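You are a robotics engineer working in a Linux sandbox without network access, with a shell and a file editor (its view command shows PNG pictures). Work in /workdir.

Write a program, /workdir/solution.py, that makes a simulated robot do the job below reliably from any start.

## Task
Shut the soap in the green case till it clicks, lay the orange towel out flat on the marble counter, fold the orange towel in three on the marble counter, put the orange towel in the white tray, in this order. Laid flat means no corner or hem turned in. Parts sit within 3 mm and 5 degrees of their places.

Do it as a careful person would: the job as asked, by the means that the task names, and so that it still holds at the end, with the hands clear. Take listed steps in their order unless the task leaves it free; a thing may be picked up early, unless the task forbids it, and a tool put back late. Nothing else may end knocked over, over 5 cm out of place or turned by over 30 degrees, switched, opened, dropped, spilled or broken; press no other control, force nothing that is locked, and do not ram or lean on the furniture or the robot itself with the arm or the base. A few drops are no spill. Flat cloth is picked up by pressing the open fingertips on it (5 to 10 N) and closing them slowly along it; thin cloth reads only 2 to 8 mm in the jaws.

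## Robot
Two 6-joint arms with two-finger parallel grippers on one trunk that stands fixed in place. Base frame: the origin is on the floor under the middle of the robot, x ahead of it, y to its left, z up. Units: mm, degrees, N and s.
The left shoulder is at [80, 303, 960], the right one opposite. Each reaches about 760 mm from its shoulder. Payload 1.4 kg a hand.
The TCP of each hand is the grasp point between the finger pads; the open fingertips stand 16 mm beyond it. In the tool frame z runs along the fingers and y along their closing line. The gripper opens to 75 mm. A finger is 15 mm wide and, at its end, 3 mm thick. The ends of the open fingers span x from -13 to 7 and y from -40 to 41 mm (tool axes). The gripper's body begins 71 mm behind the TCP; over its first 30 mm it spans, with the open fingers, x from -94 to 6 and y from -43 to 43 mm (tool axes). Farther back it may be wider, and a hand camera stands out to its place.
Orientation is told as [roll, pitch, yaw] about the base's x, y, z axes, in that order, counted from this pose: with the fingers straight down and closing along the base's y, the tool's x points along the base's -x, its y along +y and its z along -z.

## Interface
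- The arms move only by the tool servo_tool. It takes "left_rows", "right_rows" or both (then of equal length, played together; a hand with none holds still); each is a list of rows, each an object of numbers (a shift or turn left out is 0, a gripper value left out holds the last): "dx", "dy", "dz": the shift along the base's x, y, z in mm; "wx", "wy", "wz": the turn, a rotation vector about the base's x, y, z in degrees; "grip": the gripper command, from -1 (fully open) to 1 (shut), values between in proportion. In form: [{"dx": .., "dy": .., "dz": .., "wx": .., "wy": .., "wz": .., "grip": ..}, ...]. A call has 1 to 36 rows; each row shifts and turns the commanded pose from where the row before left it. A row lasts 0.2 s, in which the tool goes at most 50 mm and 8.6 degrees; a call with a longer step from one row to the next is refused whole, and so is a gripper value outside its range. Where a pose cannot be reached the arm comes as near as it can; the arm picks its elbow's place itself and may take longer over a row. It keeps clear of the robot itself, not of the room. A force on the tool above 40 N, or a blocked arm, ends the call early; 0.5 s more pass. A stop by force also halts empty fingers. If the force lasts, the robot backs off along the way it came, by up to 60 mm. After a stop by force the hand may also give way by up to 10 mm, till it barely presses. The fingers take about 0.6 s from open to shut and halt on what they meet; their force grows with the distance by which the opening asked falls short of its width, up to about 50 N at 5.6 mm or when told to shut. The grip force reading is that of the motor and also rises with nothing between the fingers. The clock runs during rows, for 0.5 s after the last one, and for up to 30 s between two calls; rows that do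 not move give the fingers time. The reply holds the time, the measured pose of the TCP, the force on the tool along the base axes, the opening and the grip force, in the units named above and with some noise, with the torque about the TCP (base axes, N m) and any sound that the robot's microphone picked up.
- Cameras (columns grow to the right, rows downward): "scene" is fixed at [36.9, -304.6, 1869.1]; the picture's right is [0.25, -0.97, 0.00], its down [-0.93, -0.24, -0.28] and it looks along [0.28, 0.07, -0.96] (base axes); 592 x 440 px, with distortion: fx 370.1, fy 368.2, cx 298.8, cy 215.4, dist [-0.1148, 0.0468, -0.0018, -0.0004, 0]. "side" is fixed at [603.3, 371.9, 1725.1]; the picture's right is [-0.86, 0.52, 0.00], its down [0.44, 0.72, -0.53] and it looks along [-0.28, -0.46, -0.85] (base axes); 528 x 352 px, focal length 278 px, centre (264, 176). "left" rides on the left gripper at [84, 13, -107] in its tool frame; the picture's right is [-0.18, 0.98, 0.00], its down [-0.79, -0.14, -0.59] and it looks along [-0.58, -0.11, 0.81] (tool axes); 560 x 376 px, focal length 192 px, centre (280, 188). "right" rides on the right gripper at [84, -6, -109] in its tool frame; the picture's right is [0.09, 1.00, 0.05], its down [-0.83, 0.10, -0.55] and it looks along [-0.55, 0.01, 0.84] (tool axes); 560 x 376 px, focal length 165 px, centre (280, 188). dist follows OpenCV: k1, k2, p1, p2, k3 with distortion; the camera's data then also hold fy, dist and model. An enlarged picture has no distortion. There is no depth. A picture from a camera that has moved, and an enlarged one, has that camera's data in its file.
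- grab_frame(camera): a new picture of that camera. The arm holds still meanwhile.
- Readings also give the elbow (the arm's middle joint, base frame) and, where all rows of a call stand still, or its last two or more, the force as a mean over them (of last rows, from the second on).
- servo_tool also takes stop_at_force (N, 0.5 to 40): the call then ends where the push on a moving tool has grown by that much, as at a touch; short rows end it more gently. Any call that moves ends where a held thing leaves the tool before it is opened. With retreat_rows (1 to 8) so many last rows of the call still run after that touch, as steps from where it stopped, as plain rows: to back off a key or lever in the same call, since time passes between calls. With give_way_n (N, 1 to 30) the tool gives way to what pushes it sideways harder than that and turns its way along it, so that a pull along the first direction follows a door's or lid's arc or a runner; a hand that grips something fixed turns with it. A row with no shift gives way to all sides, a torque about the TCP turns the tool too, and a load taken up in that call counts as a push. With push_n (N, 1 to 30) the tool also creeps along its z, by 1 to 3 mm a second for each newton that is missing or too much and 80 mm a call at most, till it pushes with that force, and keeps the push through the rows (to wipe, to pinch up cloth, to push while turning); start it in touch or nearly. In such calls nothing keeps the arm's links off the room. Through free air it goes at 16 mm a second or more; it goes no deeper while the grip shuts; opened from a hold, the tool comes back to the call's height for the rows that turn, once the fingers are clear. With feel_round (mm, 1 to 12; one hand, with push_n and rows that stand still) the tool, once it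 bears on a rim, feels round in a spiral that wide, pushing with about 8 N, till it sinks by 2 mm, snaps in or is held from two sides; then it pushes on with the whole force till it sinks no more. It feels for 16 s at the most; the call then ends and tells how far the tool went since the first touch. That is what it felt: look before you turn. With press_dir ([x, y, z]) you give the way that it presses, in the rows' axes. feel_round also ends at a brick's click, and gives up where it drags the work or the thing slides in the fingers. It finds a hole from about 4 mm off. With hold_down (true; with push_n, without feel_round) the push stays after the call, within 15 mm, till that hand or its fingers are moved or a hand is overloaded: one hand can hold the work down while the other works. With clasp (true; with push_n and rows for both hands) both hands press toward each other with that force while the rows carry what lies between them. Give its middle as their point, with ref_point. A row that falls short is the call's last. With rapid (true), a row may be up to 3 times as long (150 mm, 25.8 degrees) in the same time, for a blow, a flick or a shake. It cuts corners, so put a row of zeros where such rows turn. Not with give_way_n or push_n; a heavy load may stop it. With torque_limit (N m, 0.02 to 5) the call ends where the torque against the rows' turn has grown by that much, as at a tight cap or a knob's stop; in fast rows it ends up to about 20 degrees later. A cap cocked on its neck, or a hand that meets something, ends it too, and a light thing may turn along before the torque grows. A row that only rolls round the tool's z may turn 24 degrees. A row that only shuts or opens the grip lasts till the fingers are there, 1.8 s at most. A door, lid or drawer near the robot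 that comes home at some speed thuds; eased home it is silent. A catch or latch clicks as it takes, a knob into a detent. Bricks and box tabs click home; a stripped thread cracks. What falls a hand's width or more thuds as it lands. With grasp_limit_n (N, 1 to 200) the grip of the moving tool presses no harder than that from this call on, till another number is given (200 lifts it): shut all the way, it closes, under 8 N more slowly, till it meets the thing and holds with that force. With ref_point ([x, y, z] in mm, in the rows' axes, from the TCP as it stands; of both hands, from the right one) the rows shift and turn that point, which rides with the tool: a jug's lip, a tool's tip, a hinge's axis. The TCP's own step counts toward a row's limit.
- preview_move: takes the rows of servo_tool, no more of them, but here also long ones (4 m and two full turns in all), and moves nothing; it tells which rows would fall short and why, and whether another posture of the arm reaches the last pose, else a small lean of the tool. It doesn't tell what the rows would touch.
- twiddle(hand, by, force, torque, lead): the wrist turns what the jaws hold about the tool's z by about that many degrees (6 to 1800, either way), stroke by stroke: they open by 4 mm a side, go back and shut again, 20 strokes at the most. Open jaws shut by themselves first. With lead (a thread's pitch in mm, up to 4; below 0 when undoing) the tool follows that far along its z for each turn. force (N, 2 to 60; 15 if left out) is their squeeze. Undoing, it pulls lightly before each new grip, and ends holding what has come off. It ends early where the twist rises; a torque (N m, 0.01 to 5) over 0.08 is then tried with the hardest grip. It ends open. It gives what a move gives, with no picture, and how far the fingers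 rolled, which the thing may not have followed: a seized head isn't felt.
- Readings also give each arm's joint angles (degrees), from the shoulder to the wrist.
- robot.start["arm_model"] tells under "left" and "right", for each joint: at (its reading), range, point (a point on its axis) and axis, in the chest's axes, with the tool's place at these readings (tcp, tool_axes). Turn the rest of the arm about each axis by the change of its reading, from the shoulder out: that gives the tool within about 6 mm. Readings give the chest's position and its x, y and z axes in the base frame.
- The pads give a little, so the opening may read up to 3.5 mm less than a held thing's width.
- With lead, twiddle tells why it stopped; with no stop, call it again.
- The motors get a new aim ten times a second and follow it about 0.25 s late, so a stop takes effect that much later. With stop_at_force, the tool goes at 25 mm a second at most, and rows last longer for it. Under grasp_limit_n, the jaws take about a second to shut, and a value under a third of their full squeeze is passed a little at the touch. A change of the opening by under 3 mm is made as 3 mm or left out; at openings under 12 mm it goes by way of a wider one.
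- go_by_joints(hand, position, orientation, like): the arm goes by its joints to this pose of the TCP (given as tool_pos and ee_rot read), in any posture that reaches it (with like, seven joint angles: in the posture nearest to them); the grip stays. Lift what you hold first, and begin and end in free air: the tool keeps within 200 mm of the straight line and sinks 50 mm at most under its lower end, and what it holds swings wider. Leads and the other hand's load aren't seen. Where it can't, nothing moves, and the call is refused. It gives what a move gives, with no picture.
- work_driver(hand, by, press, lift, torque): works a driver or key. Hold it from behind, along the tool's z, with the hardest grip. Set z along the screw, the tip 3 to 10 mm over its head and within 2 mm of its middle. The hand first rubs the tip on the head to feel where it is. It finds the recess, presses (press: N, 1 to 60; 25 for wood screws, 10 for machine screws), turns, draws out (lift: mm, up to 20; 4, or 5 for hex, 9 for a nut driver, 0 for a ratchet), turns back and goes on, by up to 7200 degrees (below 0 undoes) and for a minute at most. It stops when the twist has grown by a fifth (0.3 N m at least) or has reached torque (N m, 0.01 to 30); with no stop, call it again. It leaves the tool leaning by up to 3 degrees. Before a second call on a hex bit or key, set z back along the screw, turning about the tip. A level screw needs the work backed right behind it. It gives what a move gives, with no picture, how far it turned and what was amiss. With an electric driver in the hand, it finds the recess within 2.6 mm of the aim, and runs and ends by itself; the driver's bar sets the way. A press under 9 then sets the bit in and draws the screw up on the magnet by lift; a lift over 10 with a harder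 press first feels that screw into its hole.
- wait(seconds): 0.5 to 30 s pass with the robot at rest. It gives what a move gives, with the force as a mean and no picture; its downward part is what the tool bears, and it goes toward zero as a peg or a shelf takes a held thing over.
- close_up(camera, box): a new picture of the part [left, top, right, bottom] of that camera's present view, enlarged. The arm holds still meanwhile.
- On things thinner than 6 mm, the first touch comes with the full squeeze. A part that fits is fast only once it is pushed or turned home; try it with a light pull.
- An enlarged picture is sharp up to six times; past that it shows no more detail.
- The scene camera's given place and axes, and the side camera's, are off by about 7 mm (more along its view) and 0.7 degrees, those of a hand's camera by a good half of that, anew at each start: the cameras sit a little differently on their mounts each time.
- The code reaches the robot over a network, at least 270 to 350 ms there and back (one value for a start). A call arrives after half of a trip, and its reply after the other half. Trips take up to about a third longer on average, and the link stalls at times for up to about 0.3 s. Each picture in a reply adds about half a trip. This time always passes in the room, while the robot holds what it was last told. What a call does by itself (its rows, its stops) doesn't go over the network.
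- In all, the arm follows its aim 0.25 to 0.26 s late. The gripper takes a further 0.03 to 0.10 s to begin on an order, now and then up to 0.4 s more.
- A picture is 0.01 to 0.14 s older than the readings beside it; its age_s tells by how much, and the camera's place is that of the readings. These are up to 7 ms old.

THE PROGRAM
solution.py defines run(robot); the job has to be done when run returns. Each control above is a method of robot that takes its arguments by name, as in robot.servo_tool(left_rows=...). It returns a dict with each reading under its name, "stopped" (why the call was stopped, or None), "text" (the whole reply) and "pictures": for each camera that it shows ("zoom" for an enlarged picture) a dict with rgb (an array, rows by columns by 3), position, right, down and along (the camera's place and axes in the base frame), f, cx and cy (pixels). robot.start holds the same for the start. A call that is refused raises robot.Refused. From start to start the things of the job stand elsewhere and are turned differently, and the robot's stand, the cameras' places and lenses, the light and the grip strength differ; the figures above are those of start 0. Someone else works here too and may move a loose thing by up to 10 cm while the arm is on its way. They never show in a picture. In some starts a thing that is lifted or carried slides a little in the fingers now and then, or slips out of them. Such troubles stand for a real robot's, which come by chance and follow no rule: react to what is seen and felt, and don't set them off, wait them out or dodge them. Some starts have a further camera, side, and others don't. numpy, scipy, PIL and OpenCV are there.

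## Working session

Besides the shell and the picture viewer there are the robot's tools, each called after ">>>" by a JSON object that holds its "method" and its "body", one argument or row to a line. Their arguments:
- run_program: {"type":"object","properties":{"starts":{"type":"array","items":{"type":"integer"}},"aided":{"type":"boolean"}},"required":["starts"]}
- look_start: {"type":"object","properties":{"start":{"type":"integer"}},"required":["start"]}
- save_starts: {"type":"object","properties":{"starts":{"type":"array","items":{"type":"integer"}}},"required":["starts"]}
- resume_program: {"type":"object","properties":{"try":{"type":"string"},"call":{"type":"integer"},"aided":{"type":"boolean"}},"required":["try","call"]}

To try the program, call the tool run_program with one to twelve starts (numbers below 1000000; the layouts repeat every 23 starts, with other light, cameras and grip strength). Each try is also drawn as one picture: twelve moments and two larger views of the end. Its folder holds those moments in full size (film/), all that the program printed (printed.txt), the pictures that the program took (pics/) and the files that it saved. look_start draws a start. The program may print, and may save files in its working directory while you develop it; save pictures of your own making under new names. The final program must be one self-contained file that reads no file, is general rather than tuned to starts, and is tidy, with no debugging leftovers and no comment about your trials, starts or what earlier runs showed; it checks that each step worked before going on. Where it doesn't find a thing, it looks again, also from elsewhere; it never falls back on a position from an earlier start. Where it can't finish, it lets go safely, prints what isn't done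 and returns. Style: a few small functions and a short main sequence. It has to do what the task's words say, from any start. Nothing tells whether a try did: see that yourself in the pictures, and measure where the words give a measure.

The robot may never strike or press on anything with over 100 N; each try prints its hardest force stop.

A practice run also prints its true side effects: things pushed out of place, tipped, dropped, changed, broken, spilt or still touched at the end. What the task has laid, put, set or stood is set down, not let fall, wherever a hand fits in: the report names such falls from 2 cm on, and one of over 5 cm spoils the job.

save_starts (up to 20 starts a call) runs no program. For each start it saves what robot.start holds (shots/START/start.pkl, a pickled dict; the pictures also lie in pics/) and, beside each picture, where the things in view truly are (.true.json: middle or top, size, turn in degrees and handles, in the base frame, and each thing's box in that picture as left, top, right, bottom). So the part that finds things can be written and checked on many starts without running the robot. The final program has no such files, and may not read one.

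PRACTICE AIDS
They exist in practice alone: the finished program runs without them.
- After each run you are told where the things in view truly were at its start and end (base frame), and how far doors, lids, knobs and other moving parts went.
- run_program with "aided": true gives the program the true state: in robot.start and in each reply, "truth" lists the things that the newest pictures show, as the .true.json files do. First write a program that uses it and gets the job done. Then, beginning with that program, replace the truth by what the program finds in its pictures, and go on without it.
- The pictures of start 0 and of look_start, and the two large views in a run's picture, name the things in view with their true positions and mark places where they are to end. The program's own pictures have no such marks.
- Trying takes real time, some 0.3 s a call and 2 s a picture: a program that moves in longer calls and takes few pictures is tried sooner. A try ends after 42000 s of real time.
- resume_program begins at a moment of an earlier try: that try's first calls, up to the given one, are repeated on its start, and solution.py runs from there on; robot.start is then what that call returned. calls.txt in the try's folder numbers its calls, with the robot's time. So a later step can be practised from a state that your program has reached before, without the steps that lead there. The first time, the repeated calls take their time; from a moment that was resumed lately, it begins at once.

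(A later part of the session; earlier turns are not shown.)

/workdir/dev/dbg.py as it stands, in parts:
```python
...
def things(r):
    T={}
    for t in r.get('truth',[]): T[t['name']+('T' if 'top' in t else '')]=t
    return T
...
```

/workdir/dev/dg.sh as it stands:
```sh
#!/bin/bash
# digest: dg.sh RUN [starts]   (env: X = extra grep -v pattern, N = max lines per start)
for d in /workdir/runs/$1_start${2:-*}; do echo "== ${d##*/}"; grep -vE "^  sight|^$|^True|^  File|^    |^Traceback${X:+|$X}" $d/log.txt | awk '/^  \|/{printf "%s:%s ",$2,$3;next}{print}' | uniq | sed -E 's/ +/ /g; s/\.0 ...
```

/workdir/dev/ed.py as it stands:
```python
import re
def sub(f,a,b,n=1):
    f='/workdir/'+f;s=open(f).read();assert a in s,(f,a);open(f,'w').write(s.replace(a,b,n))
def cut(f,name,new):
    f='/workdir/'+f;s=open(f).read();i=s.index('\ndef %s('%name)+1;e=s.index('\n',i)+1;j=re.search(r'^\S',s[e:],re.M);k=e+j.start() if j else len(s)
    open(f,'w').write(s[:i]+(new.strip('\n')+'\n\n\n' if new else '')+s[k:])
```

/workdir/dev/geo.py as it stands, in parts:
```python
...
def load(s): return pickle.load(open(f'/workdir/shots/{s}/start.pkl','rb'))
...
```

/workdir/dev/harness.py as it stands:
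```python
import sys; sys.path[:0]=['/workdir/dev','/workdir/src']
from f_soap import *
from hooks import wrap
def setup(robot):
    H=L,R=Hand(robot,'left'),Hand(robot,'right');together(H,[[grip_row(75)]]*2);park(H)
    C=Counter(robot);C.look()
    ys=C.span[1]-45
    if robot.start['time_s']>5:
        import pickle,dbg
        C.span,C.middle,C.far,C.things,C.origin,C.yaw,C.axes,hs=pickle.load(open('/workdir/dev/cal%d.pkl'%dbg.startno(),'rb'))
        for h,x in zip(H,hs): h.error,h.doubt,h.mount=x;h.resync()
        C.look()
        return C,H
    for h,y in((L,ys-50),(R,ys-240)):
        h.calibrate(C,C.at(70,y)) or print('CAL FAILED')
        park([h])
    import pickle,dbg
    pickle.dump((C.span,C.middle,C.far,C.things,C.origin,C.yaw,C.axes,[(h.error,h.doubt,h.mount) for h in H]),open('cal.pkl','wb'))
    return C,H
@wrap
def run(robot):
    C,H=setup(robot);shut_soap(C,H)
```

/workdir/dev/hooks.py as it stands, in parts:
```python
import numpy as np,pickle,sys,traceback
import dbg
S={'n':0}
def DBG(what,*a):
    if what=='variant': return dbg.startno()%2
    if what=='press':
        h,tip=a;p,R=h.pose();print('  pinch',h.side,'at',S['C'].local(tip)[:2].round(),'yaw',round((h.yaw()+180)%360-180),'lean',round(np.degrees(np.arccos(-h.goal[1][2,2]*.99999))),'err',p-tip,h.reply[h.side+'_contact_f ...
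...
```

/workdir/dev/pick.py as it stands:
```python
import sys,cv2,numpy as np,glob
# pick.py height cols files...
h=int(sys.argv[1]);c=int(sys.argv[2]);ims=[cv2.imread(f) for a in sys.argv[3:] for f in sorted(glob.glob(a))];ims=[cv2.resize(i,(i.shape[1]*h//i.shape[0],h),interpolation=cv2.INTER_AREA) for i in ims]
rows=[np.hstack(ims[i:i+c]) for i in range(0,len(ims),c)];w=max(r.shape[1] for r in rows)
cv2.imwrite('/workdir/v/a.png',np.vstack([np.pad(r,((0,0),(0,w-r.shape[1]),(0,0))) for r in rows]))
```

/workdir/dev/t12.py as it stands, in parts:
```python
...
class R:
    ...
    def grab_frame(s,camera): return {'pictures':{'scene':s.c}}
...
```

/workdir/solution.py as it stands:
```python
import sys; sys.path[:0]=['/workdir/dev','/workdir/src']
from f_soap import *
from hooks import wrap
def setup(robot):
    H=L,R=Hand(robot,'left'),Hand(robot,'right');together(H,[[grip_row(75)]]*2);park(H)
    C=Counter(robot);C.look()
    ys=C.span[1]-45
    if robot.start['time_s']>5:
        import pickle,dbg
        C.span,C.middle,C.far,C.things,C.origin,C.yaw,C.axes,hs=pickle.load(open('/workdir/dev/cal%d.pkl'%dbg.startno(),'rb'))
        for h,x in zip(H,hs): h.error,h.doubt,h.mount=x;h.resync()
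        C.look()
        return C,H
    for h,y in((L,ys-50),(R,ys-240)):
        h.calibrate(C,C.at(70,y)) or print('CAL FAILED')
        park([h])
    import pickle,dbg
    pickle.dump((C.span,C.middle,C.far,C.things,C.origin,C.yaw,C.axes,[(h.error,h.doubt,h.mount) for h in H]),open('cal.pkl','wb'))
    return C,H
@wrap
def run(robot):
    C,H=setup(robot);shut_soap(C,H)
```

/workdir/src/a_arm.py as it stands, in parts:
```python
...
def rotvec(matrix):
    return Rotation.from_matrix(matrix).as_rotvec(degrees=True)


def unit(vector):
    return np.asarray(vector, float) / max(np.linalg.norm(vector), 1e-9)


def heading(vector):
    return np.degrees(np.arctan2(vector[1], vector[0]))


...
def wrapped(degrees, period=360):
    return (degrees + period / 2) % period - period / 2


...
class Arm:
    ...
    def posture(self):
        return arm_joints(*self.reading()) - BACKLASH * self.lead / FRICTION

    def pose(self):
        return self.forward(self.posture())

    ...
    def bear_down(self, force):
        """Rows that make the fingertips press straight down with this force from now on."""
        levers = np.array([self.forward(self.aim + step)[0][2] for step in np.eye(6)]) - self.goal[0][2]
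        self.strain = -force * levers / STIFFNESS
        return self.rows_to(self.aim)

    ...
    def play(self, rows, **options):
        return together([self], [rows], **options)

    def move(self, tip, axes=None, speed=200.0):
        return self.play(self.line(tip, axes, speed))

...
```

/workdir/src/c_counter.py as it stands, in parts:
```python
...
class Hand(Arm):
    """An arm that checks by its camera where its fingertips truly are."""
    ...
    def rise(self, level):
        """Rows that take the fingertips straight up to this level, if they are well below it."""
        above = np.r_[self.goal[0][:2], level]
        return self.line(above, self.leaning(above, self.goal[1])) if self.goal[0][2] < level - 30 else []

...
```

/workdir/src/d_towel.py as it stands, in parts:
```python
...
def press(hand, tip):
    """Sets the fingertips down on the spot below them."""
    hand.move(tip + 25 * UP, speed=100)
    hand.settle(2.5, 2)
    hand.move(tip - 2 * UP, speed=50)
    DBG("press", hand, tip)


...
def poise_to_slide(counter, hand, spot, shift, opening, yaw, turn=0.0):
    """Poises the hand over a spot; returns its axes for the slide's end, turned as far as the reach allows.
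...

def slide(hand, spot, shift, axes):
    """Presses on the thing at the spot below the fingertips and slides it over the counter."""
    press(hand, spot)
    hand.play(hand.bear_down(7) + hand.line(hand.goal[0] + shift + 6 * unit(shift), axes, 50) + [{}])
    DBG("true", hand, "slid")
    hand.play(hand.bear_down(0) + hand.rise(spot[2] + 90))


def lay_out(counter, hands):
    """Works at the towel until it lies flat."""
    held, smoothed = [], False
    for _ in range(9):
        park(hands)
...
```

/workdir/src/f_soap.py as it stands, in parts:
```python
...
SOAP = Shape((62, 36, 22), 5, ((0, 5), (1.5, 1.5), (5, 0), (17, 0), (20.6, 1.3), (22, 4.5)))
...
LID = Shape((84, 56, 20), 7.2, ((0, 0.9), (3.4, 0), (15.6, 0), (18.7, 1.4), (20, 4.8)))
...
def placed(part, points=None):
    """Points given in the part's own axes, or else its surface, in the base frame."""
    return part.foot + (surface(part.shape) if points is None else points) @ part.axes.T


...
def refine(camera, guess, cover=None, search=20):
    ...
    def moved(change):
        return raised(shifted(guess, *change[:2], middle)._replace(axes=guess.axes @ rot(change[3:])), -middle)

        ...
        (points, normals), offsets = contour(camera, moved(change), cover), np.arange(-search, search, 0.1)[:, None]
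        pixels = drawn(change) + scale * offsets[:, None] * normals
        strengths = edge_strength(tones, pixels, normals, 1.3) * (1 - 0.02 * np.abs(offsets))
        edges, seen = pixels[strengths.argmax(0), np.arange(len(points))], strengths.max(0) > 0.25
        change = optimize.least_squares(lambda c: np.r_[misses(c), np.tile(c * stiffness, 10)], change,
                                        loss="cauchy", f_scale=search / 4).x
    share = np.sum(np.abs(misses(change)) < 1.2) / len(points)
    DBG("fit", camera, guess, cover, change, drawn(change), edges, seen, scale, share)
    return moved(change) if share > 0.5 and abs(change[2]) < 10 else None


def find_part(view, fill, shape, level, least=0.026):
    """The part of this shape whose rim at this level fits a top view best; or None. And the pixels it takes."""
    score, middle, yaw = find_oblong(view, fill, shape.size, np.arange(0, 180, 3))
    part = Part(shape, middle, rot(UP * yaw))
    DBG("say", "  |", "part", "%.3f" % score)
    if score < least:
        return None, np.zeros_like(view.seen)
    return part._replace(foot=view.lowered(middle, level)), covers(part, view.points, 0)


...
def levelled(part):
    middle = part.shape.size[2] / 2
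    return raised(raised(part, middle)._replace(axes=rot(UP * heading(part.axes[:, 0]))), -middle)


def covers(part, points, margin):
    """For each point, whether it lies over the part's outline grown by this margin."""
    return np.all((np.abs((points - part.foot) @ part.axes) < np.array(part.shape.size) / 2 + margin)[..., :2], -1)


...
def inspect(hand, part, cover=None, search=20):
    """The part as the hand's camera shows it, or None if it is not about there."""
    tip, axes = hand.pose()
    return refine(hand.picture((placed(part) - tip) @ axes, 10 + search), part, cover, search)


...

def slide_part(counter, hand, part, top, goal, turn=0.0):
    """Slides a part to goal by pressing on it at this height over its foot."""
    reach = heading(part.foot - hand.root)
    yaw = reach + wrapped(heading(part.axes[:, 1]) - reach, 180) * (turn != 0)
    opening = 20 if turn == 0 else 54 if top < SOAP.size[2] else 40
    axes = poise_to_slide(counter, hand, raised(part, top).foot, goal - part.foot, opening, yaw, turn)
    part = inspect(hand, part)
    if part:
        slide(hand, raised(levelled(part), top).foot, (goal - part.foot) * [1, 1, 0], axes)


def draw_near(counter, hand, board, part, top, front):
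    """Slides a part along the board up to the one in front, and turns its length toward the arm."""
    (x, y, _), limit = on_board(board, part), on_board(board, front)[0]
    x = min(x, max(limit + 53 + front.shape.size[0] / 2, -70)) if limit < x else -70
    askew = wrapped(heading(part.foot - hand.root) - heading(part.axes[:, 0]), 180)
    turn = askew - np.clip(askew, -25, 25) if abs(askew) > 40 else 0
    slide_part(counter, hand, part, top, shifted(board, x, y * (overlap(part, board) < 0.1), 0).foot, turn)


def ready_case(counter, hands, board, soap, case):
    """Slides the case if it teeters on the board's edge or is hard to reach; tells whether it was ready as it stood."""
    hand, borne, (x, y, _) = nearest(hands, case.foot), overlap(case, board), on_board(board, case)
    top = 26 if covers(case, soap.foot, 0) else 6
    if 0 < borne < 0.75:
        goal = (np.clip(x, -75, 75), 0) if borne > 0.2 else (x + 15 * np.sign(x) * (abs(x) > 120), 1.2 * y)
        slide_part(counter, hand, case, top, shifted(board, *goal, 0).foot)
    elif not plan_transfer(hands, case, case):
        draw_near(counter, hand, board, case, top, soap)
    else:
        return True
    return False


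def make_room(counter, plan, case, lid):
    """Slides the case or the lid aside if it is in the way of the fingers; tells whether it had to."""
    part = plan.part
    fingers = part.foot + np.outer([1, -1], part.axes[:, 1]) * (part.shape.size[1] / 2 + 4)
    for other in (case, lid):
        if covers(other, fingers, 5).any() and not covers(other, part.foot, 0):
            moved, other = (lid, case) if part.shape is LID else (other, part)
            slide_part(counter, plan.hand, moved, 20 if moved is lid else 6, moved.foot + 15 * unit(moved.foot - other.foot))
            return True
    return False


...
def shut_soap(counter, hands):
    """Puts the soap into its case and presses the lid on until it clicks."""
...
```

View /workdir/v/a.png

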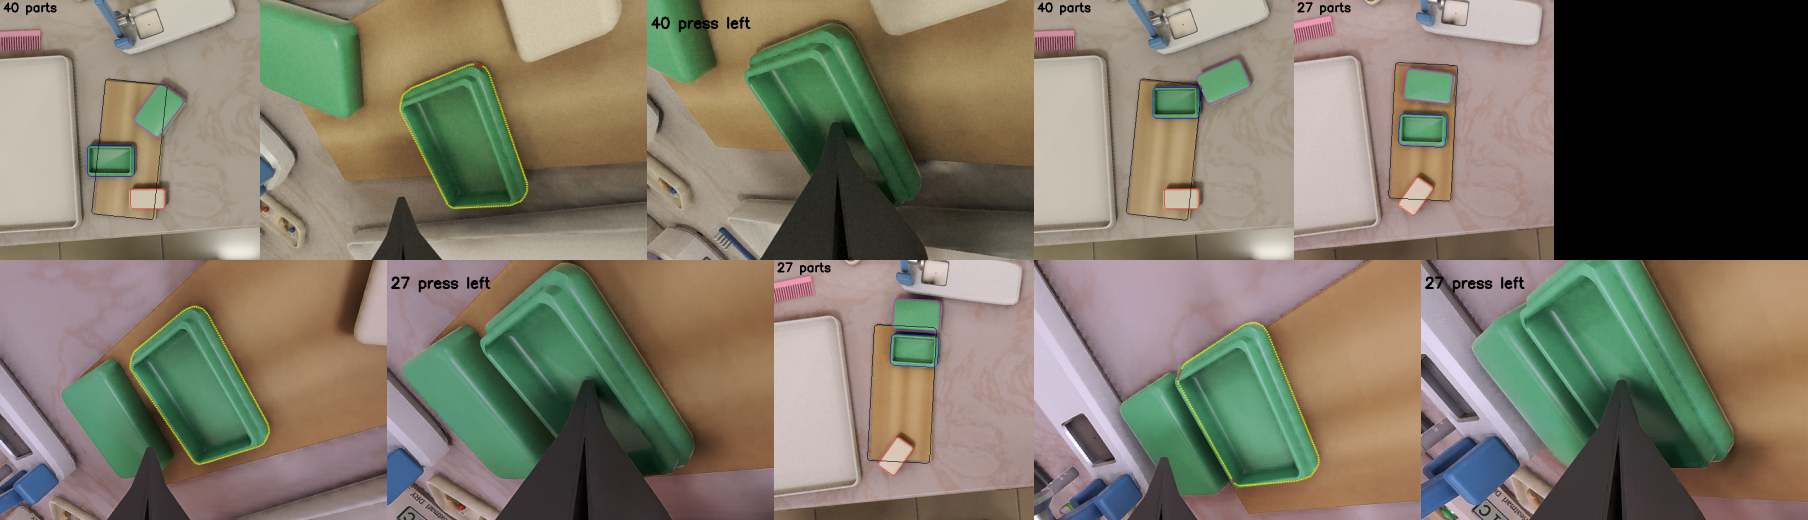

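```bash
cd /workdir/dev && python - <<'E'
from ed import *
sub('src/f_soap.py',"np.arange(0, 180, 3))","np.arange(-90, 90, 3))")
cut('src/d_towel.py','slide','''
def slide(hand, spot, shift, axes):
    """Presses on the thing at the spot below the fingertips and slides it, for as long as they stay on it."""
    press(hand, spot)
    start, turn = hand.goal, rotvec(axes @ hand.goal[1].T)
    going = hand.play(hand.bear_down(7) + [{}])
    for share in np.linspace(0, 1, 2 + int(np.linalg.norm(shift) / 25))[1:]:
        going = going and hand.pose()[0][2] > spot[2] - 10 and hand.move(
            start[0] + share * (shift + 6 * unit(shift)), rot(share * turn) @ start[1], 50)
    DBG("true", hand, "slid")
    hand.play(hand.bear_down(0) + hand.rise(spot[2] + 90))
''')
cut('src/f_soap.py','overlap','''
def borne(part, board):
    """Of a hundred points spread over the part's foot, those that lie over the board."""
    points = placed(part, np.mgrid[-4.5:5, -4.5:5, :1].reshape(3, -1).T / 9.5 * part.shape.size)
    return points[covers(board, points, 0)]


def overlap(part, board):
    return len(borne(part, board)) / 100
''')
cut('src/f_soap.py','slide_part','''
def slide_part(counter, hand, board, part, top, goal, turn=0.0):
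    """Slides a part to goal by pressing on it, where the board bears it, at this height over its foot."""
    reach = heading(part.foot - hand.root)
    yaw = reach + wrapped(heading(part.axes[:, 1]) - reach, 180) * (turn != 0)
    opening = 20 if turn == 0 else 54 if top < SOAP.size[2] else 40
    spot = top * UP + (borne(part, board).mean(0) - part.foot if part.shape is LID and overlap(part, board) > 0.2 else 0)
    axes = poise_to_slide(counter, hand, part.foot + spot, goal - part.foot, opening, yaw, turn)
    part = inspect(hand, part)
    if part:
        slide(hand, levelled(part).foot + spot, (goal - part.foot) * [1, 1, 0], axes)
''')
s=open('/workdir/src/f_soap.py').read()
s=s.replace("slide_part(counter, hand, part, top, shifted","slide_part(counter, hand, board, part, top, shifted").replace("slide_part(counter, hand, case,","slide_part(counter, hand, board, case,").replace("slide_part(counter, plan.hand, moved","slide_part(counter, plan.hand, board, moved").replace("make_room(counter, plan, case","make_room(counter, plan, board, case")
s=s.replace("hand, borne, (x","hand, share, (x").replace("0 < borne < 0.75","0 < share < 0.75").replace("if borne > 0.2","if share > 0.2")
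open('/workdir/src/f_soap.py','w').write(s)
E
cd /workdir; N=40 W=200 dev/dg.sh 047 15 | tail -32
```

```text
== 047_start15
mount [-1.7 6.2 2.3] touch 4 -0.51
mount [-6.8 -3.2 4.6] touch 5.6 -0.09
part:0.043 part:0.030 part:0.053 part:0.050 case 1 -1 0% t0 99; pinch left at [153 31.] yaw -27 lean 24 err [2.8 -2.8 1 ] 3.6 slid case ([579 81 780] -24 0) [705 98 781] -174
part:0.043 part:0.032 part:0.058 part:0.050 case 1 -2 0% t0 100; pinch left at [150 72.] yaw -21 lean 25 err [3.2 0.5 1.3] 3.3 slid case ([554 82 780] 34 0) [705 98 781] -174
part:0.042 part:0.032 part:0.058 part:0.050 take 3 left -20
 soap 1 1 0% t0 100;w 35.2
stopped: stopped in row 3 (left hand): the held thing left the tool; the commanded p []
 free 
part:0.043 part:0.032 part:0.058 part:0.050 take 3 left -20
 soap -0 -0 0% t0 100;w 35.2
 soap -1 -1 1% t0 95; case 10 -6 0% t0 99; case -0 -1 0% t0 100; down cake [0.4 2.2 42 ] 0 1 
 case 1 0 0% t0 95; case -0 0 0% t0 97; case -1 -0 0% t0 94; case 1 -0 0% t0 95; down cake [-0 -0 23.] 0 1 
 case 0 0 0% t0 86; down cake [0.8 -0.6 12 ] 0 1 
 free cake [0.8 -0.6 7 ] 1 0 
part:0.038 part:0.036 part:0.056 part:0.050 case -1 -1 0% t0 100; soap -1 -0 2% t5 98;seen [-1.5 1.5 4 ]
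take 3 left -20
 case 2 1 1% t0 90;w 55
 case 1 2 1% t0 82; free cake [1.3 -0.4 7 ] 0 0 
part:0.038 part:0.034 part:0.053 part:0.050 case -1 -1 0% t0 100; soap -1 0 0% t2 94;seen [-0.7 0.2 4 ]
ns lid 11 -1 2% t10 100; pinch left at [288 88.] yaw 58 lean 45 err [-2.9 -2.2 -7 ] 2.5 slid cake [-0.9 1.8 7 ] 0 0 case ([351 64 780] 63 0) [744 120 775] -172
part:0.026 part:-0.000 part:0.051 part:0.002 part:0.026 part:-0.000 part:0.051 part:0.002 part:0.021 part:-0.000 part:0.043 part:0.007 a_arm.Failed: the soap its case or its lid is not in sight
```

>>> {"method": "run_program", "body": {
  "starts": [15,45,40,27],
  "aided": true
}}

```text
start 15: the program ran to its end; ended at 779 s after 495 calls; force stops 0; side effects: none; picture: runs/048_start15/film.png
truly, at the start (base frame, mm): green soap case middle [574.0, 48.0, 780.0], turned -23.0 degrees; small soap cake middle [467.0, 81.0, 782.0], turned 156.0 degrees; soap case lid middle [705.0, 98.0, 781.0], turned -174.0 degrees; orange towel middle [628.0, -482.0, 784.0], its own corners [[582.0, -396.0, 768.0], [707.0, -476.0, 768.0], [792.0, -470.0, 773.0], [525.0, -561.0, 770.0]], 33% lying open; marble counter top [582.0, 95.0, 765.0], turned -88.0 degrees; white tray top [597.0, 275.0, 769.0], turned 4.0 degrees; white tray middle [597.0, 275.0, 778.0], turned 4.0 degrees
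truly, at the end (base frame, mm): green soap case middle [491.0, 89.0, 780.0], turned 64.0 degrees; small soap cake middle [491.0, 89.0, 787.0], turned 64.0 degrees; soap case lid middle [802.0, 124.0, 775.0], turned -175.0 degrees; orange towel middle [628.0, -482.0, 784.0], its own corners [[582.0, -396.0, 768.0], [707.0, -476.0, 768.0], [792.0, -470.0, 773.0], [525.0, -561.0, 770.0]], 33% lying open; marble counter top [582.0, 95.0, 765.0], turned -88.0 degrees; white tray top [597.0, 275.0, 769.0], turned 4.0 degrees; soap board middle [580.0, 94.0, 768.0], turned 6.0 degrees; white tray middle [597.0, 275.0, 778.0], turned 4.0 degrees; crusher lever middle [781.0, 19.0, 909.0], turned to 80.0 degrees (shut 0.0, open 80.0); tablet crusher middle [806.0, -50.0, 798.0], turned 19.0 degrees; top hearing drawer middle [620.0, -119.0, 583.0], slid to 0.0 (shut 0.0, open 380.0); comb middle [783.0, 301.0, 768.0], turned -90.0 degrees; top tablet drawer middle [608.0, 311.0, 583.0], slid to 0.0 (shut 0.0, open 380.0); left hearing aid middle [880.0, 147.0, 774.0], turned -74.0 degrees; hearing aid dish middle [886.0, 125.0, 772.0], turned -74.0 degrees; right hearing aid middle [892.0, 103.0, 774.0], turned -74.0 degrees
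truly, parts that move: top hearing drawer slides from 0 (shut) to 380 (open) mm: 0 at the start, 0 to 0 on the way, 0 at the end; crusher lever turns from 0 (shut) to 80 (open) degrees: 80 at the start, 80 to 80 on the way, 80 at the end; sunday lid turns from 0 (shut) to 115 (open) degrees: -0 at the start, -0 to -0 on the way, -0 at the end; monday lid turns from 0 (shut) to 115 (open) degrees: -0 at the start, -0 to -0 on the way, -0 at the end; tuesday lid turns from 0 (shut) to 115 (open) degrees: -0 at the start, -0 to -0 on the way, -0 at the end; wednesday lid turns from 0 (shut) to 115 (open) degrees: -0 at the start, -0 to -0 on the way, -0 at the end; thursday lid turns from 0 (shut) to 115 (open) degrees: -0 at the start, -0 to -0 on the way, -0 at the end; friday lid turns from 0 (shut) to 115 (open) degrees: -0 at the start, -0 to -0 on the way, -0 at the end
None  Failed('the lid does not click shut')

start 45: the program ran to its end; ended at 413 s after 214 calls; force stops 0; side effects: none; picture: runs/048_start45/film.png
truly, at the start (base frame, mm): green soap case middle [582.0, 54.0, 773.0], turned -15.0 degrees; small soap cake middle [486.0, 15.0, 775.0], turned 10.0 degrees; soap case lid middle [662.0, 33.0, 774.0], turned -172.0 degrees; orange towel middle [523.0, -480.0, 778.0], its own corners [[492.0, -387.0, 761.0], [602.0, -490.0, 761.0], [643.0, -494.0, 800.0], [415.0, -543.0, 762.0]], 32% lying open; marble counter top [579.0, 66.0, 758.0], turned -96.0 degrees; white tray top [607.0, 235.0, 762.0], turned -10.0 degrees; white tray middle [607.0, 235.0, 771.0], turned -10.0 degrees; tablet counting tray middle [681.0, -328.0, 763.0], turned -65.0 degrees; soap board middle [582.0, 51.0, 761.0], turned -9.0 degrees
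truly, at the end (base frame, mm): green soap case middle [508.0, 56.0, 773.0], turned 62.0 degrees; small soap cake middle [507.0, 56.0, 780.0], turned 61.0 degrees; soap case lid middle [508.0, 56.0, 786.0], turned -118.0 degrees; orange towel middle [523.0, -480.0, 778.0], its own corners [[492.0, -387.0, 761.0], [602.0, -490.0, 761.0], [643.0, -494.0, 800.0], [415.0, -543.0, 762.0]], 32% lying open; marble counter top [579.0, 66.0, 758.0], turned -96.0 degrees; white tray top [607.0, 235.0, 762.0], turned -10.0 degrees; soap board middle [582.0, 51.0, 761.0], turned -9.0 degrees; white tray middle [607.0, 235.0, 771.0], turned -10.0 degrees; crusher lever middle [844.0, -30.0, 902.0], turned to 80.0 degrees (shut 0.0, open 80.0); tablet crusher middle [812.0, -96.0, 791.0], turned -26.0 degrees; top hearing drawer middle [588.0, -151.0, 576.0], slid to 0.0 (shut 0.0, open 380.0); comb middle [806.0, 243.0, 761.0], turned -98.0 degrees; top tablet drawer middle [595.0, 280.0, 576.0], slid to 38.7 (shut 0.0, open 380.0); tablet middle [680.0, -279.0, 765.0], turned 25.0 degrees; right hearing aid middle [888.0, 69.0, 767.0], turned -139.0 degrees; tablet middle [644.0, -296.0, 765.0], turned 25.0 degrees
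truly, parts that move: top hearing drawer slides from 0 (shut) to 380 (open) mm: 0 at the start, 0 to 0 on the way, 0 at the end; crusher lever turns from 0 (shut) to 80 (open) degrees: 80 at the start, 80 to 80 on the way, 80 at the end; sunday lid turns from 0 (shut) to 115 (open) degrees: -0 at the start, -0 to -0 on the way, -0 at the end; monday lid turns from 0 (shut) to 115 (open) degrees: -0 at the start, -0 to -0 on the way, -0 at the end; tuesday lid turns from 0 (shut) to 115 (open) degrees: -0 at the start, -0 to -0 on the way, -0 at the end; wednesday lid turns from 0 (shut) to 115 (open) degrees: -0 at the start, -0 to -0 on the way, -0 at the end; thursday lid turns from 0 (shut) to 115 (open) degrees: -0 at the start, -0 to -0 on the way, -0 at the end; top tablet drawer slides from 0 (shut) to 380 (open) mm: 38.7 at the start, 38.7 to 38.7 on the way, 38.7 at the end
None

start 40: the program ran to its end; ended at 345 s after 195 calls; force stops 0; side effects: none; picture: runs/048_start40/film.png
truly, at the start (base frame, mm): green soap case middle [608.0, 184.0, 790.0], turned -1.0 degrees; small soap cake middle [540.0, 119.0, 791.0], turned 0.0 degrees; soap case lid middle [695.0, 97.0, 790.0], turned 54.0 degrees; orange towel middle [672.0, -422.0, 793.0], its own corners [[646.0, -325.0, 777.0], [752.0, -433.0, 777.0], [823.0, -463.0, 790.0], [539.0, -485.0, 778.0]], 35% lying open; marble counter top [629.0, 181.0, 774.0], turned -86.0 degrees; white tray top [635.0, 350.0, 778.0], turned 3.0 degrees; white tray middle [635.0, 350.0, 787.0], turned 3.0 degrees
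truly, at the end (base frame, mm): green soap case middle [546.0, 155.0, 790.0], turned 74.0 degrees; small soap cake middle [547.0, 156.0, 796.0], turned 73.0 degrees; soap case lid middle [546.0, 155.0, 803.0], turned 74.0 degrees; orange towel middle [672.0, -422.0, 793.0], its own corners [[646.0, -325.0, 777.0], [752.0, -433.0, 777.0], [823.0, -463.0, 790.0], [539.0, -485.0, 778.0]], 35% lying open; marble counter top [629.0, 181.0, 774.0], turned -86.0 degrees; white tray top [635.0, 350.0, 778.0], turned 3.0 degrees; soap board middle [626.0, 151.0, 777.0], turned -5.0 degrees; white tray middle [635.0, 350.0, 787.0], turned 3.0 degrees; crusher lever middle [837.0, 141.0, 919.0], turned to 80.0 degrees (shut 0.0, open 80.0); tablet crusher middle [861.0, 72.0, 807.0], turned 19.0 degrees; top hearing drawer middle [676.0, -32.0, 592.0], slid to 0.0 (shut 0.0, open 380.0); comb middle [821.0, 395.0, 777.0], turned -88.0 degrees; top tablet drawer middle [645.0, 397.0, 592.0], slid to 0.0 (shut 0.0, open 380.0); left hearing aid middle [931.0, 243.0, 783.0], turned -55.0 degrees; hearing aid dish middle [944.0, 224.0, 781.0], turned -55.0 degrees; right hearing aid middle [958.0, 205.0, 783.0], turned -55.0 degrees
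truly, parts that move: top hearing drawer slides from 0 (shut) to 380 (open) mm: 0 at the start, 0 to 0 on the way, 0 at the end; crusher lever turns from 0 (shut) to 80 (open) degrees: 80 at the start, 80 to 80 on the way, 80 at the end; sunday lid turns from 0 (shut) to 115 (open) degrees: -0 at the start, -0 to -0 on the way, -0 at the end; monday lid turns from 0 (shut) to 115 (open) degrees: -0 at the start, -0 to -0 on the way, -0 at the end; tuesday lid turns from 0 (shut) to 115 (open) degrees: -0 at the start, -0 to -0 on the way, -0 at the end; wednesday lid turns from 0 (shut) to 115 (open) degrees: -0 at the start, -0 to -0 on the way, -0 at the end; thursday lid turns from 0 (shut) to 115 (open) degrees: -0 at the start, -0 to -0 on the way, -0 at the end; top tablet drawer slides from 0 (shut) to 380 (open) mm: 0 at the start, 0 to 0 on the way, 0 at the end
None

start 27: the program ran to its end; ended at 558 s after 316 calls; force stops 0; side effects: none; picture: runs/048_start27/film.png
truly, at the start (base frame, mm): green soap case middle [567.0, 48.0, 779.0], turned -2.0 degrees; small soap cake middle [448.0, 60.0, 781.0], turned -125.0 degrees; soap case lid middle [643.0, 37.0, 780.0], turned 173.0 degrees; orange towel middle [583.0, -489.0, 783.0], its own corners [[526.0, -412.0, 767.0], [663.0, -468.0, 767.0], [716.0, -468.0, 805.0], [507.0, -578.0, 767.0]], 31% lying open; marble counter top [530.0, 71.0, 764.0], turned -84.0 degrees; white tray top [533.0, 245.0, 768.0], turned 8.0 degrees; white tray middle [533.0, 245.0, 776.0], turned 8.0 degrees; blue face flannel middle [665.0, 476.0, 769.0], its own corners [[643.0, 384.0, 767.0], [644.0, 386.0, 773.0], [614.0, 551.0, 773.0], [611.0, 550.0, 767.0]], 56% lying open; soap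 board middle [561.0, 50.0, 767.0], turned -2.0 degrees
truly, at the end (base frame, mm): green soap case middle [482.0, 55.0, 779.0], turned 60.0 degrees; small soap cake middle [480.0, 52.0, 785.0], turned -121.0 degrees; soap case lid middle [478.0, 56.0, 795.0], turned -120.0 degrees; orange towel middle [583.0, -489.0, 783.0], its own corners [[526.0, -412.0, 767.0], [663.0, -468.0, 767.0], [716.0, -468.0, 805.0], [507.0, -578.0, 767.0]], 31% lying open; marble counter top [530.0, 71.0, 764.0], turned -84.0 degrees; white tray top [533.0, 245.0, 768.0], turned 8.0 degrees
truly, parts that move: top hearing drawer slides from 0 (shut) to 380 (open) mm: 0 at the start, 0 to 0 on the way, 0 at the end; crusher lever turns from 0 (shut) to 80 (open) degrees: 80 at the start, 80 to 80 on the way, 80 at the end; wednesday lid turns from 0 (shut) to 115 (open) degrees: -0 at the start, -0 to -0 on the way, -0 at the end; tuesday lid turns from 0 (shut) to 115 (open) degrees: -0 at the start, -0 to -0 on the way, -0 at the end; thursday lid turns from 0 (shut) to 115 (open) degrees: -0 at the start, -0 to -0 on the way, -0 at the end; monday lid turns from 0 (shut) to 115 (open) degrees: -0 at the start, -0 to -0 on the way, -0 at the end; top tablet drawer slides from 0 (shut) to 380 (open) mm: 0 at the start, 0 to 0 on the way, 0 at the end
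None  Failed('the lid does not click shut')
```

```bash
cd /workdir; grep -E "slid|stopped" runs/048_start15/log.txt | sed -E 's/ +/ /g; s/\.0\b//g; s/\[ /[/g; s/\. / /g; s/,//g; s/cake \[[^c]*case/case/' | cut -c1-170 | tail -9|head -5;  N=60 W=170 dev/dg.sh 048 27 | sed -E 's/part:[-0-9.]* //g' | tail -26; ls runs/048_start15/d*.png | wc -l
```

```text
 case 1 -0 0% t0 99; pinch left at [152 31.] yaw -27 lean 24 err [1.6 -1.7 0.4] 3.7 slid case ([582 75 780] -23 0) [705 98 781] -174
 case 1 -1 0% t0 99; pinch left at [152 75.] yaw -21 lean 25 err [1 -0.7 0.5] 4.6 slid case ([549 83 780] 35 0) [705 98 781] -174
ns lid -10 0 3% t10 100; pinch left at [288 87.] yaw 58 lean 45 err [-3.4 -0.1 -6.2] 2.7 slid case ([478 91 780] 64 0) [802 124 775] -175
 case 1 -0 0% t0 100; pinch left at [57 77.] yaw -27 lean 10 err [-0.3 1.6 2.9] 6.3 slid case ([484 90 780] 64 0) [802 124 775] -175
 case -1 -2 0% t0 83;w 55.3
 case 4 -0 0% t1 79; free cake [3.7 -2.5 13 ] 0 13 
case -1 -1 0% t0 100; soap 2 -2 0% t6 100;seen [3.5 -1.6 4.1]
take 1 left -10
 soap 13 -2 3% t2 99;w 35.3
 soap -8 -0 0% t0 95; case -2 -0 0% t0 100; down cake [1.9 -1.2 35 ] 0 0 
 case 1 -0 0% t0 95; down cake [0.5 -0.9 21 ] -1 0 
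 case -0 -0 -1% t0 89; down cake [1.4 -0.4 10 ] -1 0 
 free cake [0.1 -2.2 6 ] -1 0 
case -0 0 0% t0 100; soap -1 -2 0% t1 100;seen [-0.7 -2.6 4 ]
ns lid 6 -2 2% t0 92; pinch left at [269 24.] yaw 53 lean 35 err [3.7 -1.3 6.2] 4.6 slid cake [0.2 -2.2 6 ] 0 0 case ([474 57 779] 59 0) [571 43 780] 174
case -0 0 0% t0 100; soap -1 -2 0% t2 100;seen [-0.8 -2.8 4 ]
 lid -1 2 0% t0 100; pinch left at [187 32.] yaw -6 lean 35 err [1.5 -4.2 3.6] 3.3 slid cake [0.1 -2.2 6 ] -1 0 case ([474 57 779] 60 0) [572 42 780] 179
case -0 0 0% t0 100; soap -1 -2 0% t1 99;seen [-0.7 -2.6 4 ]
 lid 2 1 0% t0 100; pinch left at [192 33.] yaw 3 lean 35 err [3.1 -1.3 3.7] 3.3 slid cake [-0.7 -2.7 6 ] -1 0 case ([475 57 779] 60 0) [575 45 780] -171
case -0 0 0% t0 100; soap -1 -2 0% t1 99;seen [-0.7 -2.6 4 ]
take 11 left -30
 lid 1 -0 0% t0 100;w 56
 lid -3 0 -4% t4 99; case -1 0 -5% t0 99; down lid [-2.2 -0.1 51 ] 0 0 
 case -1 0 -6% t0 100; case -0 0 -6% t0 100; down lid [-4 -1.1 28 ] 0 1 
 down lid [-2.6 -1.5 19 ] 1 1 
 squeezed lid [-4.5 -0.3 16 ] 0 4 case ([476 58 779] 60 0)
 free lid [-4.5 -0.3 16 ] 0 4 
 pushed lid [-4.5 -0.3 16 ] 0 4 case ([476 58 779] 60 0)
 30 lid [-3.6 0.2 16 ] 0 4 
part:
87
```

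```bash
cd /workdir && head -3 runs/048_start27/log.txt | cut -c1-100; grep -o "[a-z]* [-0-9]* [-0-9]* [-0-9]*% t[0-9]*" runs/048_start27/log.txt | awk '{printf "%s%s ",substr($1,1,1),$4}'; echo; cat runs/048_start27/sight.txt | sed -E 's/ +/ /g' | tr '\n' ';'; echo; cat runs/048_start15/sight.txt | sed -E 's/ +/ /g' | head -9| tr '\n' ';'; cd runs/048_start15; python - <<'E'
import pickle,glob
for f in sorted(glob.glob('ref*.pkl')):
    r=pickle.load(open(f,'rb'))
    if r[1][2]==20: print(f)
E
```

```text
mount [-3.9 -3.1  5.5] touch -0.4 -0.39
mount [-6.1 -3.1  3.8] touch 2.6 -0.09
  | part 0.040
c0% s-1% s-1% c2% c1% c0% c0% c0% c0% c0% s0% c0% c0% c0% s0% s3% s0% c0% c0% c-1% c0% s0% l2% c0% s0% l0% c0% s0% l0% c0% s0% l0% l-4% c-5% c-6% c-6% 
left 172 [ -9. -22. 0.3] [-4.3 -1.4 3.6];right 190 [-7.3 -5.8 4.7] [-1.1 2.2 -1.2];left 81 [-4.4 0. 4.5] [-0.1 -0.4 0.4];left 84 [-1.1 6.1 4.6] [-0.7 -0.7 0.4];left 63 [ 4.4 -5.3 -5.8] [-0.1 0.1 0.4];left 85 [-1. -0.7 1. ] [-0.3 -0.1 -0.1];28;left 96 [-4.3 0.7 0.8] [ 0.2 -0.1 0.2];left 90 [ 0.6 -1.3 -0.9] [ 0.3 0.3 -0.1];left 91 [ 7.2 0.9 -3.5] [ 0.1 0.7 -0.3];
left 171 [ 14.3 -16.3 1.2] [-0.5 -1.3 -1.8];right 207 [ 14.7 -20.8 5.6] [-2.7 3. 0.6];left 110 [-2.6 0.2 3.1] [-0.2 -0. 0.3];left 102 [0.8 0.6 0.9] [-0.1 0. 0. ];left 59 [ 1.9 -9. -0.8] [-0.7 -0.2 -0.2];left 85 [0.7 8.4 1.2] [0.3 0.4 0.1];left 65 [-2.8 -0.6 1.6] [ 0.2 -0.1 0. ];left 63 [1. 0.2 1.6] [ 0.4 0.1 -0.1];left 62 [-0.9 -1.3 -0.1] [ 0.3 -0. -0. ];ref56.pkl
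```

```bash
cd /workdir/runs/048_start15; python /workdir/dev/pick.py 300 4 d53.png d56.png d57.png d58.png
```

```text
(no output)
```

View /workdir/v/a.png

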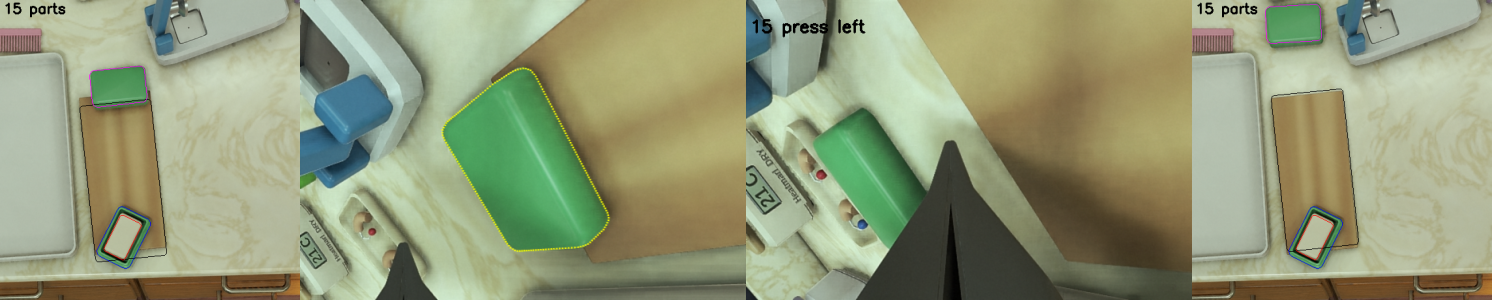

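```bash
cd /workdir/runs/048_start15; ls pics | wc -l; python - <<'E'
import pickle,glob,cv2,numpy as np
r=pickle.load(open('ref56.pkl','rb'))
for f in sorted(glob.glob('pics/*zoom*.png')):
    im=cv2.imread(f)
    if im.shape==r[0]['rgb'].shape and np.abs(im[...,::-1].astype(int)-r[0]['rgb']).mean()<1: print(f)
E
head -3 calls.txt | cut -c1-200; grep -n "close_up" calls.txt | cut -c1-70 | sed -n 60,64p
```

```text
370
pics/369_zoom.png
1 1.0 s servo_tool
2 4.8 s servo_tool
3 5.1 s grab_frame
248:248 409.4 s close_up
256:256 418.7 s close_up
259:259 421.5 s close_up
265:265 427.4 s close_up
271:271 439.8 s close_up
```

```bash
cd /workdir/runs/048_start15; sed -n 364,378p calls.txt | tr '\n' ';'; cp cal.pkl ../../dev/cal15.pkl; cd /workdir/dev; python - <<'E'
from ed import *
sub('src/f_soap.py',"    return moved(change) if share > 0.5 and abs(change[2]) < 10 else None","""    part, ray = moved(change), guess.foot - camera["position"]
    nearer = ray * change[2] / 100 / (1 + (ray[2] / 200)**2)
    return part._replace(foot=part.foot - nearer) if share > 0.5 and abs(change[2]) < 10 else None""")
s=open('harness.py').read().replace("C,H=setup(robot);shut_soap(C,H)","""import dbg
    h=Hand(robot,'left');print(h.posture(),h.pose()[0])
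    for i in range(9):
        t=dbg.things(robot.grab_frame(camera='left'))['soap case lid'];print(h.pose()[0].round(),t['centre'],t['tilt'])
        h.move(h.goal[0]-[2*(i<4),0,7],speed=40)""")
open('../solution.py','w').write(s)
E
```

```text
364 592.6 s close_up;365 593.1 s close_up;366 593.6 s close_up;367 594.2 s close_up;368 603.4 s grab_frame;369 603.9 s close_up;370 609.9 s servo_tool;371 610.2 s grab_frame;372 610.8 s close_up;373 612.4 s servo_tool;374 613.6 s servo_tool;375 614.9 s servo_tool;376 616.3 s servo_tool;377 617.5 s servo_tool;378 618.8 s servo_tool;
```

>>> {"method": "resume_program", "body": {
  "try": "048_start15",
  "call": 369,
  "aided": true
}}

```text
start 15: the program ran to its end; ended at 621 s after 23 calls; force stops 0; side effects: none; picture: runs/049_start15/film.png
truly, at the start (base frame, mm): green soap case middle [574.0, 48.0, 780.0], turned -23.0 degrees; small soap cake middle [467.0, 81.0, 782.0], turned 156.0 degrees; soap case lid middle [705.0, 98.0, 781.0], turned -174.0 degrees; orange towel middle [628.0, -482.0, 784.0], its own corners [[582.0, -396.0, 768.0], [707.0, -476.0, 768.0], [792.0, -470.0, 773.0], [525.0, -561.0, 770.0]], 33% lying open; marble counter top [582.0, 95.0, 765.0], turned -88.0 degrees; white tray top [597.0, 275.0, 769.0], turned 4.0 degrees; white tray middle [597.0, 275.0, 778.0], turned 4.0 degrees
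truly, at the end (base frame, mm): green soap case middle [491.0, 88.0, 780.0], turned 63.0 degrees; small soap cake middle [495.0, 87.0, 787.0], turned 63.0 degrees; soap case lid middle [802.0, 124.0, 775.0], turned -175.0 degrees; orange towel middle [628.0, -482.0, 784.0], its own corners [[582.0, -396.0, 768.0], [707.0, -476.0, 768.0], [792.0, -470.0, 773.0], [525.0, -561.0, 770.0]], 33% lying open; marble counter top [582.0, 95.0, 765.0], turned -88.0 degrees; white tray top [597.0, 275.0, 769.0], turned 4.0 degrees
truly, parts that move: top hearing drawer slides from 0 (shut) to 380 (open) mm: 0 at the start, 0 to 0 on the way, 0 at the end; crusher lever turns from 0 (shut) to 80 (open) degrees: 80 at the start, 80 to 80 on the way, 80 at the end; sunday lid turns from 0 (shut) to 115 (open) degrees: -0 at the start, -0 to -0 on the way, -0 at the end; monday lid turns from 0 (shut) to 115 (open) degrees: -0 at the start, -0 to -0 on the way, -0 at the end; tuesday lid turns from 0 (shut) to 115 (open) degrees: -0 at the start, -0 to -0 on the way, -0 at the end; wednesday lid turns from 0 (shut) to 115 (open) degrees: -0 at the start, -0 to -0 on the way, -0 at the end; thursday lid turns from 0 (shut) to 115 (open) degrees: -0 at the start, -0 to -0 on the way, -0 at the end; friday lid turns from 0 (shut) to 115 (open) degrees: -0 at the start, -0 to -0 on the way, -0 at the end
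None
```

```bash
cd /workdir/runs; head -4 049_start15/log.txt; ls 048_start15/pics | tail -3; ls 048_start15/pics | grep -A8 -B6 369_zoom | tr '\n' ' '; awk '{printf "%s", ($4=="servo_tool"?"s":$4=="close_up"?"c":"g"); if(NR%20==0) printf "[%d]",NR}' 048_start15/calls.txt | cut -c 250-480
```

```text
[75.8 -0.3 95.6 80.  -0.4 -0.4] [ 121.1  537.4 1002.2]
[ 121.  537. 1002.] [802.0, 124.0, 775.0] 0
[117. 533. 996.] [802.0, 124.0, 775.0] 0
[116. 533. 989.] [802.0, 124.0, 775.0] 0
528_left.png
531_left.json
531_left.png
365_scene.json 365_scene.png 366_zoom.json 366_zoom.png 368_left.json 368_left.png 369_zoom.json 369_zoom.png 374_zoom.json 374_zoom.png 376_left.json 376_left.png 379_zoom.json 379_zoom.png 380_zoom.json 380_zoom.png cssssssscgssgsccc[220]cgcsgcssssssssscsscg[240]ssssssscssssssscsscg[260]sssscgssgsccccgcsgcs[280]sssssssssscssscsscgs[300]sssssscgssssssscssss[320]cgssgsccccgcsgcssssc[340]sgssccccgsgcsssscsss[360]gssccccgcsgcssssssss[380]scssscgss
```

>>> {"method": "resume_program", "body": {
  "try": "048_start15",
  "call": 335,
  "aided": true
}}

```text
start 15: the program ran to its end; ended at 559 s after 23 calls; force stops 0; side effects: none; picture: runs/050_start15/film.png
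truly, at the start (base frame, mm): green soap case middle [574.0, 48.0, 780.0], turned -23.0 degrees; small soap cake middle [467.0, 81.0, 782.0], turned 156.0 degrees; soap case lid middle [705.0, 98.0, 781.0], turned -174.0 degrees; orange towel middle [628.0, -482.0, 784.0], its own corners [[582.0, -396.0, 768.0], [707.0, -476.0, 768.0], [792.0, -470.0, 773.0], [525.0, -561.0, 770.0]], 33% lying open; marble counter top [582.0, 95.0, 765.0], turned -88.0 degrees; white tray top [597.0, 275.0, 769.0], turned 4.0 degrees; white tray middle [597.0, 275.0, 778.0], turned 4.0 degrees
truly, at the end (base frame, mm): green soap case middle [478.0, 91.0, 780.0], turned 64.0 degrees; small soap cake middle [478.0, 91.0, 787.0], turned 64.0 degrees; soap case lid middle [802.0, 124.0, 775.0], turned -175.0 degrees; orange towel middle [628.0, -482.0, 784.0], its own corners [[582.0, -396.0, 768.0], [707.0, -476.0, 768.0], [792.0, -470.0, 773.0], [525.0, -561.0, 770.0]], 33% lying open; marble counter top [582.0, 95.0, 765.0], turned -88.0 degrees; white tray top [597.0, 275.0, 769.0], turned 4.0 degrees; soap board middle [580.0, 94.0, 768.0], turned 6.0 degrees; crusher lever middle [781.0, 19.0, 909.0], turned to 80.0 degrees (shut 0.0, open 80.0); tablet crusher middle [806.0, -50.0, 798.0], turned 19.0 degrees; left hearing aid middle [880.0, 147.0, 774.0], turned -74.0 degrees; hearing aid dish middle [886.0, 125.0, 772.0], turned -74.0 degrees; right hearing aid middle [892.0, 103.0, 774.0], turned -74.0 degrees; white tray middle [597.0, 275.0, 778.0], turned 4.0 degrees; comb middle [783.0, 301.0, 768.0], turned -90.0 degrees; rechargeable battery middle [951.0, 36.0, 790.0], turned 2.0 degrees; toothbrush middle [863.0, 314.0, 774.0], turned -84.0 degrees
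truly, parts that move: top hearing drawer slides from 0 (shut) to 380 (open) mm: 0 at the start, 0 to 0 on the way, 0 at the end; crusher lever turns from 0 (shut) to 80 (open) degrees: 80 at the start, 80 to 80 on the way, 80 at the end; sunday lid turns from 0 (shut) to 115 (open) degrees: -0 at the start, -0 to -0 on the way, -0 at the end; monday lid turns from 0 (shut) to 115 (open) degrees: -0 at the start, -0 to -0 on the way, -0 at the end; tuesday lid turns from 0 (shut) to 115 (open) degrees: -0 at the start, -0 to -0 on the way, -0 at the end; wednesday lid turns from 0 (shut) to 115 (open) degrees: -0 at the start, -0 to -0 on the way, -0 at the end; thursday lid turns from 0 (shut) to 115 (open) degrees: -0 at the start, -0 to -0 on the way, -0 at the end; friday lid turns from 0 (shut) to 115 (open) degrees: -0 at the start, -0 to -0 on the way, -0 at the end
None
```

```bash
cd /workdir/runs; cat 050_start15/log.txt
```

```text
[-13.   69.6  36.5  29.8  -3.6  77.7] [719.   92.6 852.7]
[719.  93. 853.] [705.0, 98.0, 781.0] 11
[717.  92. 842.] [705.0, 98.0, 781.0] 11
[712.  92. 829.] [781.0, 118.0, 775.0] 0
[711.  91. 821.] [802.0, 124.0, 775.0] 0
[707.  91. 809.] [802.0, 124.0, 775.0] 0
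[709.  90. 807.] [802.0, 124.0, 775.0] 0
[709.  90. 801.] [802.0, 124.0, 775.0] 0
[710.  90. 795.] [802.0, 124.0, 775.0] 0
[709.  90. 788.] [802.0, 124.0, 775.0] 0
```

```bash
cd /workdir && N=80 W=170 dev/dg.sh 048 15 | sed -E 's/part:[-0-9.]* //g' | grep -E "take|slid|free|seen" | tail -16 | cut -c1-130; sed -n '/^def draw_near/,$p' src/f_soap.py | head -30
```

```text
 free cake [1.8 -1.3 7 ] 2 0 
case 1 -0 0% t0 100; soap 2 0 0% t8 100;seen [1.2 2.1 4.1]
take 0 left -5
 free cake [-0 -0 7.] 0 0 
case 0 -0 0% t0 100; soap -0 0 0% t4 100;seen [-0.6 1.5 4 ]
ns lid -10 0 3% t10 100; pinch left at [288 87.] yaw 58 lean 45 err [-3.4 -0.1 -6.2] 2.7 slid cake [0 0 7.] 0 0 case ([478 91 780]
case 1 -0 0% t0 100; pinch left at [57 77.] yaw -27 lean 10 err [-0.3 1.6 2.9] 6.3 slid cake [4.9 1.3 7 ] 0 0 case ([484 90 78
case -0 -0 0% t0 100; soap 5 2 0% t3 99;seen [4.7 2.5 4 ]
take 1 left -10
 free cake [-0.5 0.9 7 ] 1 0 
case 1 -0 0% t0 100; soap 1 2 0% t9 100;seen [-0.2 3.5 4.2]
take 1 left -10
 free cake [-1.8 -0.9 7 ] 0 0 
case 1 -0 0% t0 100; soap -1 -0 0% t8 99;seen [-1.3 1.8 4.1]
take 1 left -10
 free cake [-0 -0 7.] 0 0 
def draw_near(counter, hand, board, part, top, front):
    """Slides a part along the board up to the one in front, and turns its length toward the arm."""
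    (x, y, _), limit = on_board(board, part), on_board(board, front)[0]
    x = min(x, max(limit + 53 + front.shape.size[0] / 2, -70)) if limit < x else -70
    askew = wrapped(heading(part.foot - hand.root) - heading(part.axes[:, 0]), 180)
    turn = askew - np.clip(askew, -25, 25) if abs(askew) > 40 else 0
    slide_part(counter, hand, board, part, top, shifted(board, x, y * (overlap(part, board) < 0.1), 0).foot, turn)


def ready_case(counter, hands, board, soap, case):
    """Slides the case if it teeters on the board's edge or is hard to reach; tells whether it was ready as it stood."""
    hand, share, (x, y, _) = nearest(hands, case.foot), overlap(case, board), on_board(board, case)
    top = 26 if covers(case, soap.foot, 0) else 6
    if 0 < share < 0.75:
        goal = (np.clip(x, -75, 75), 0) if share > 0.2 else (x + 15 * np.sign(x) * (abs(x) > 120), 1.2 * y)
        slide_part(counter, hand, board, case, top, shifted(board, *goal, 0).foot)
    elif not plan_transfer(hands, case, case):
        draw_near(counter, hand, board, case, top, soap)
    else:
        return True
    return False


def make_room(counter, plan, board, case, lid):
    """Slides the case or the lid aside if it is in the way of the fingers; tells whether it had to."""
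    part = plan.part
    fingers = part.foot + np.outer([1, -1], part.axes[:, 1]) * (part.shape.size[1] / 2 + 4)
    for other in (case, lid):
        if covers(other, fingers, 5).any() and not covers(other, part.foot, 0):
            moved, other = (lid, case) if part.shape is LID else (other, part)
```

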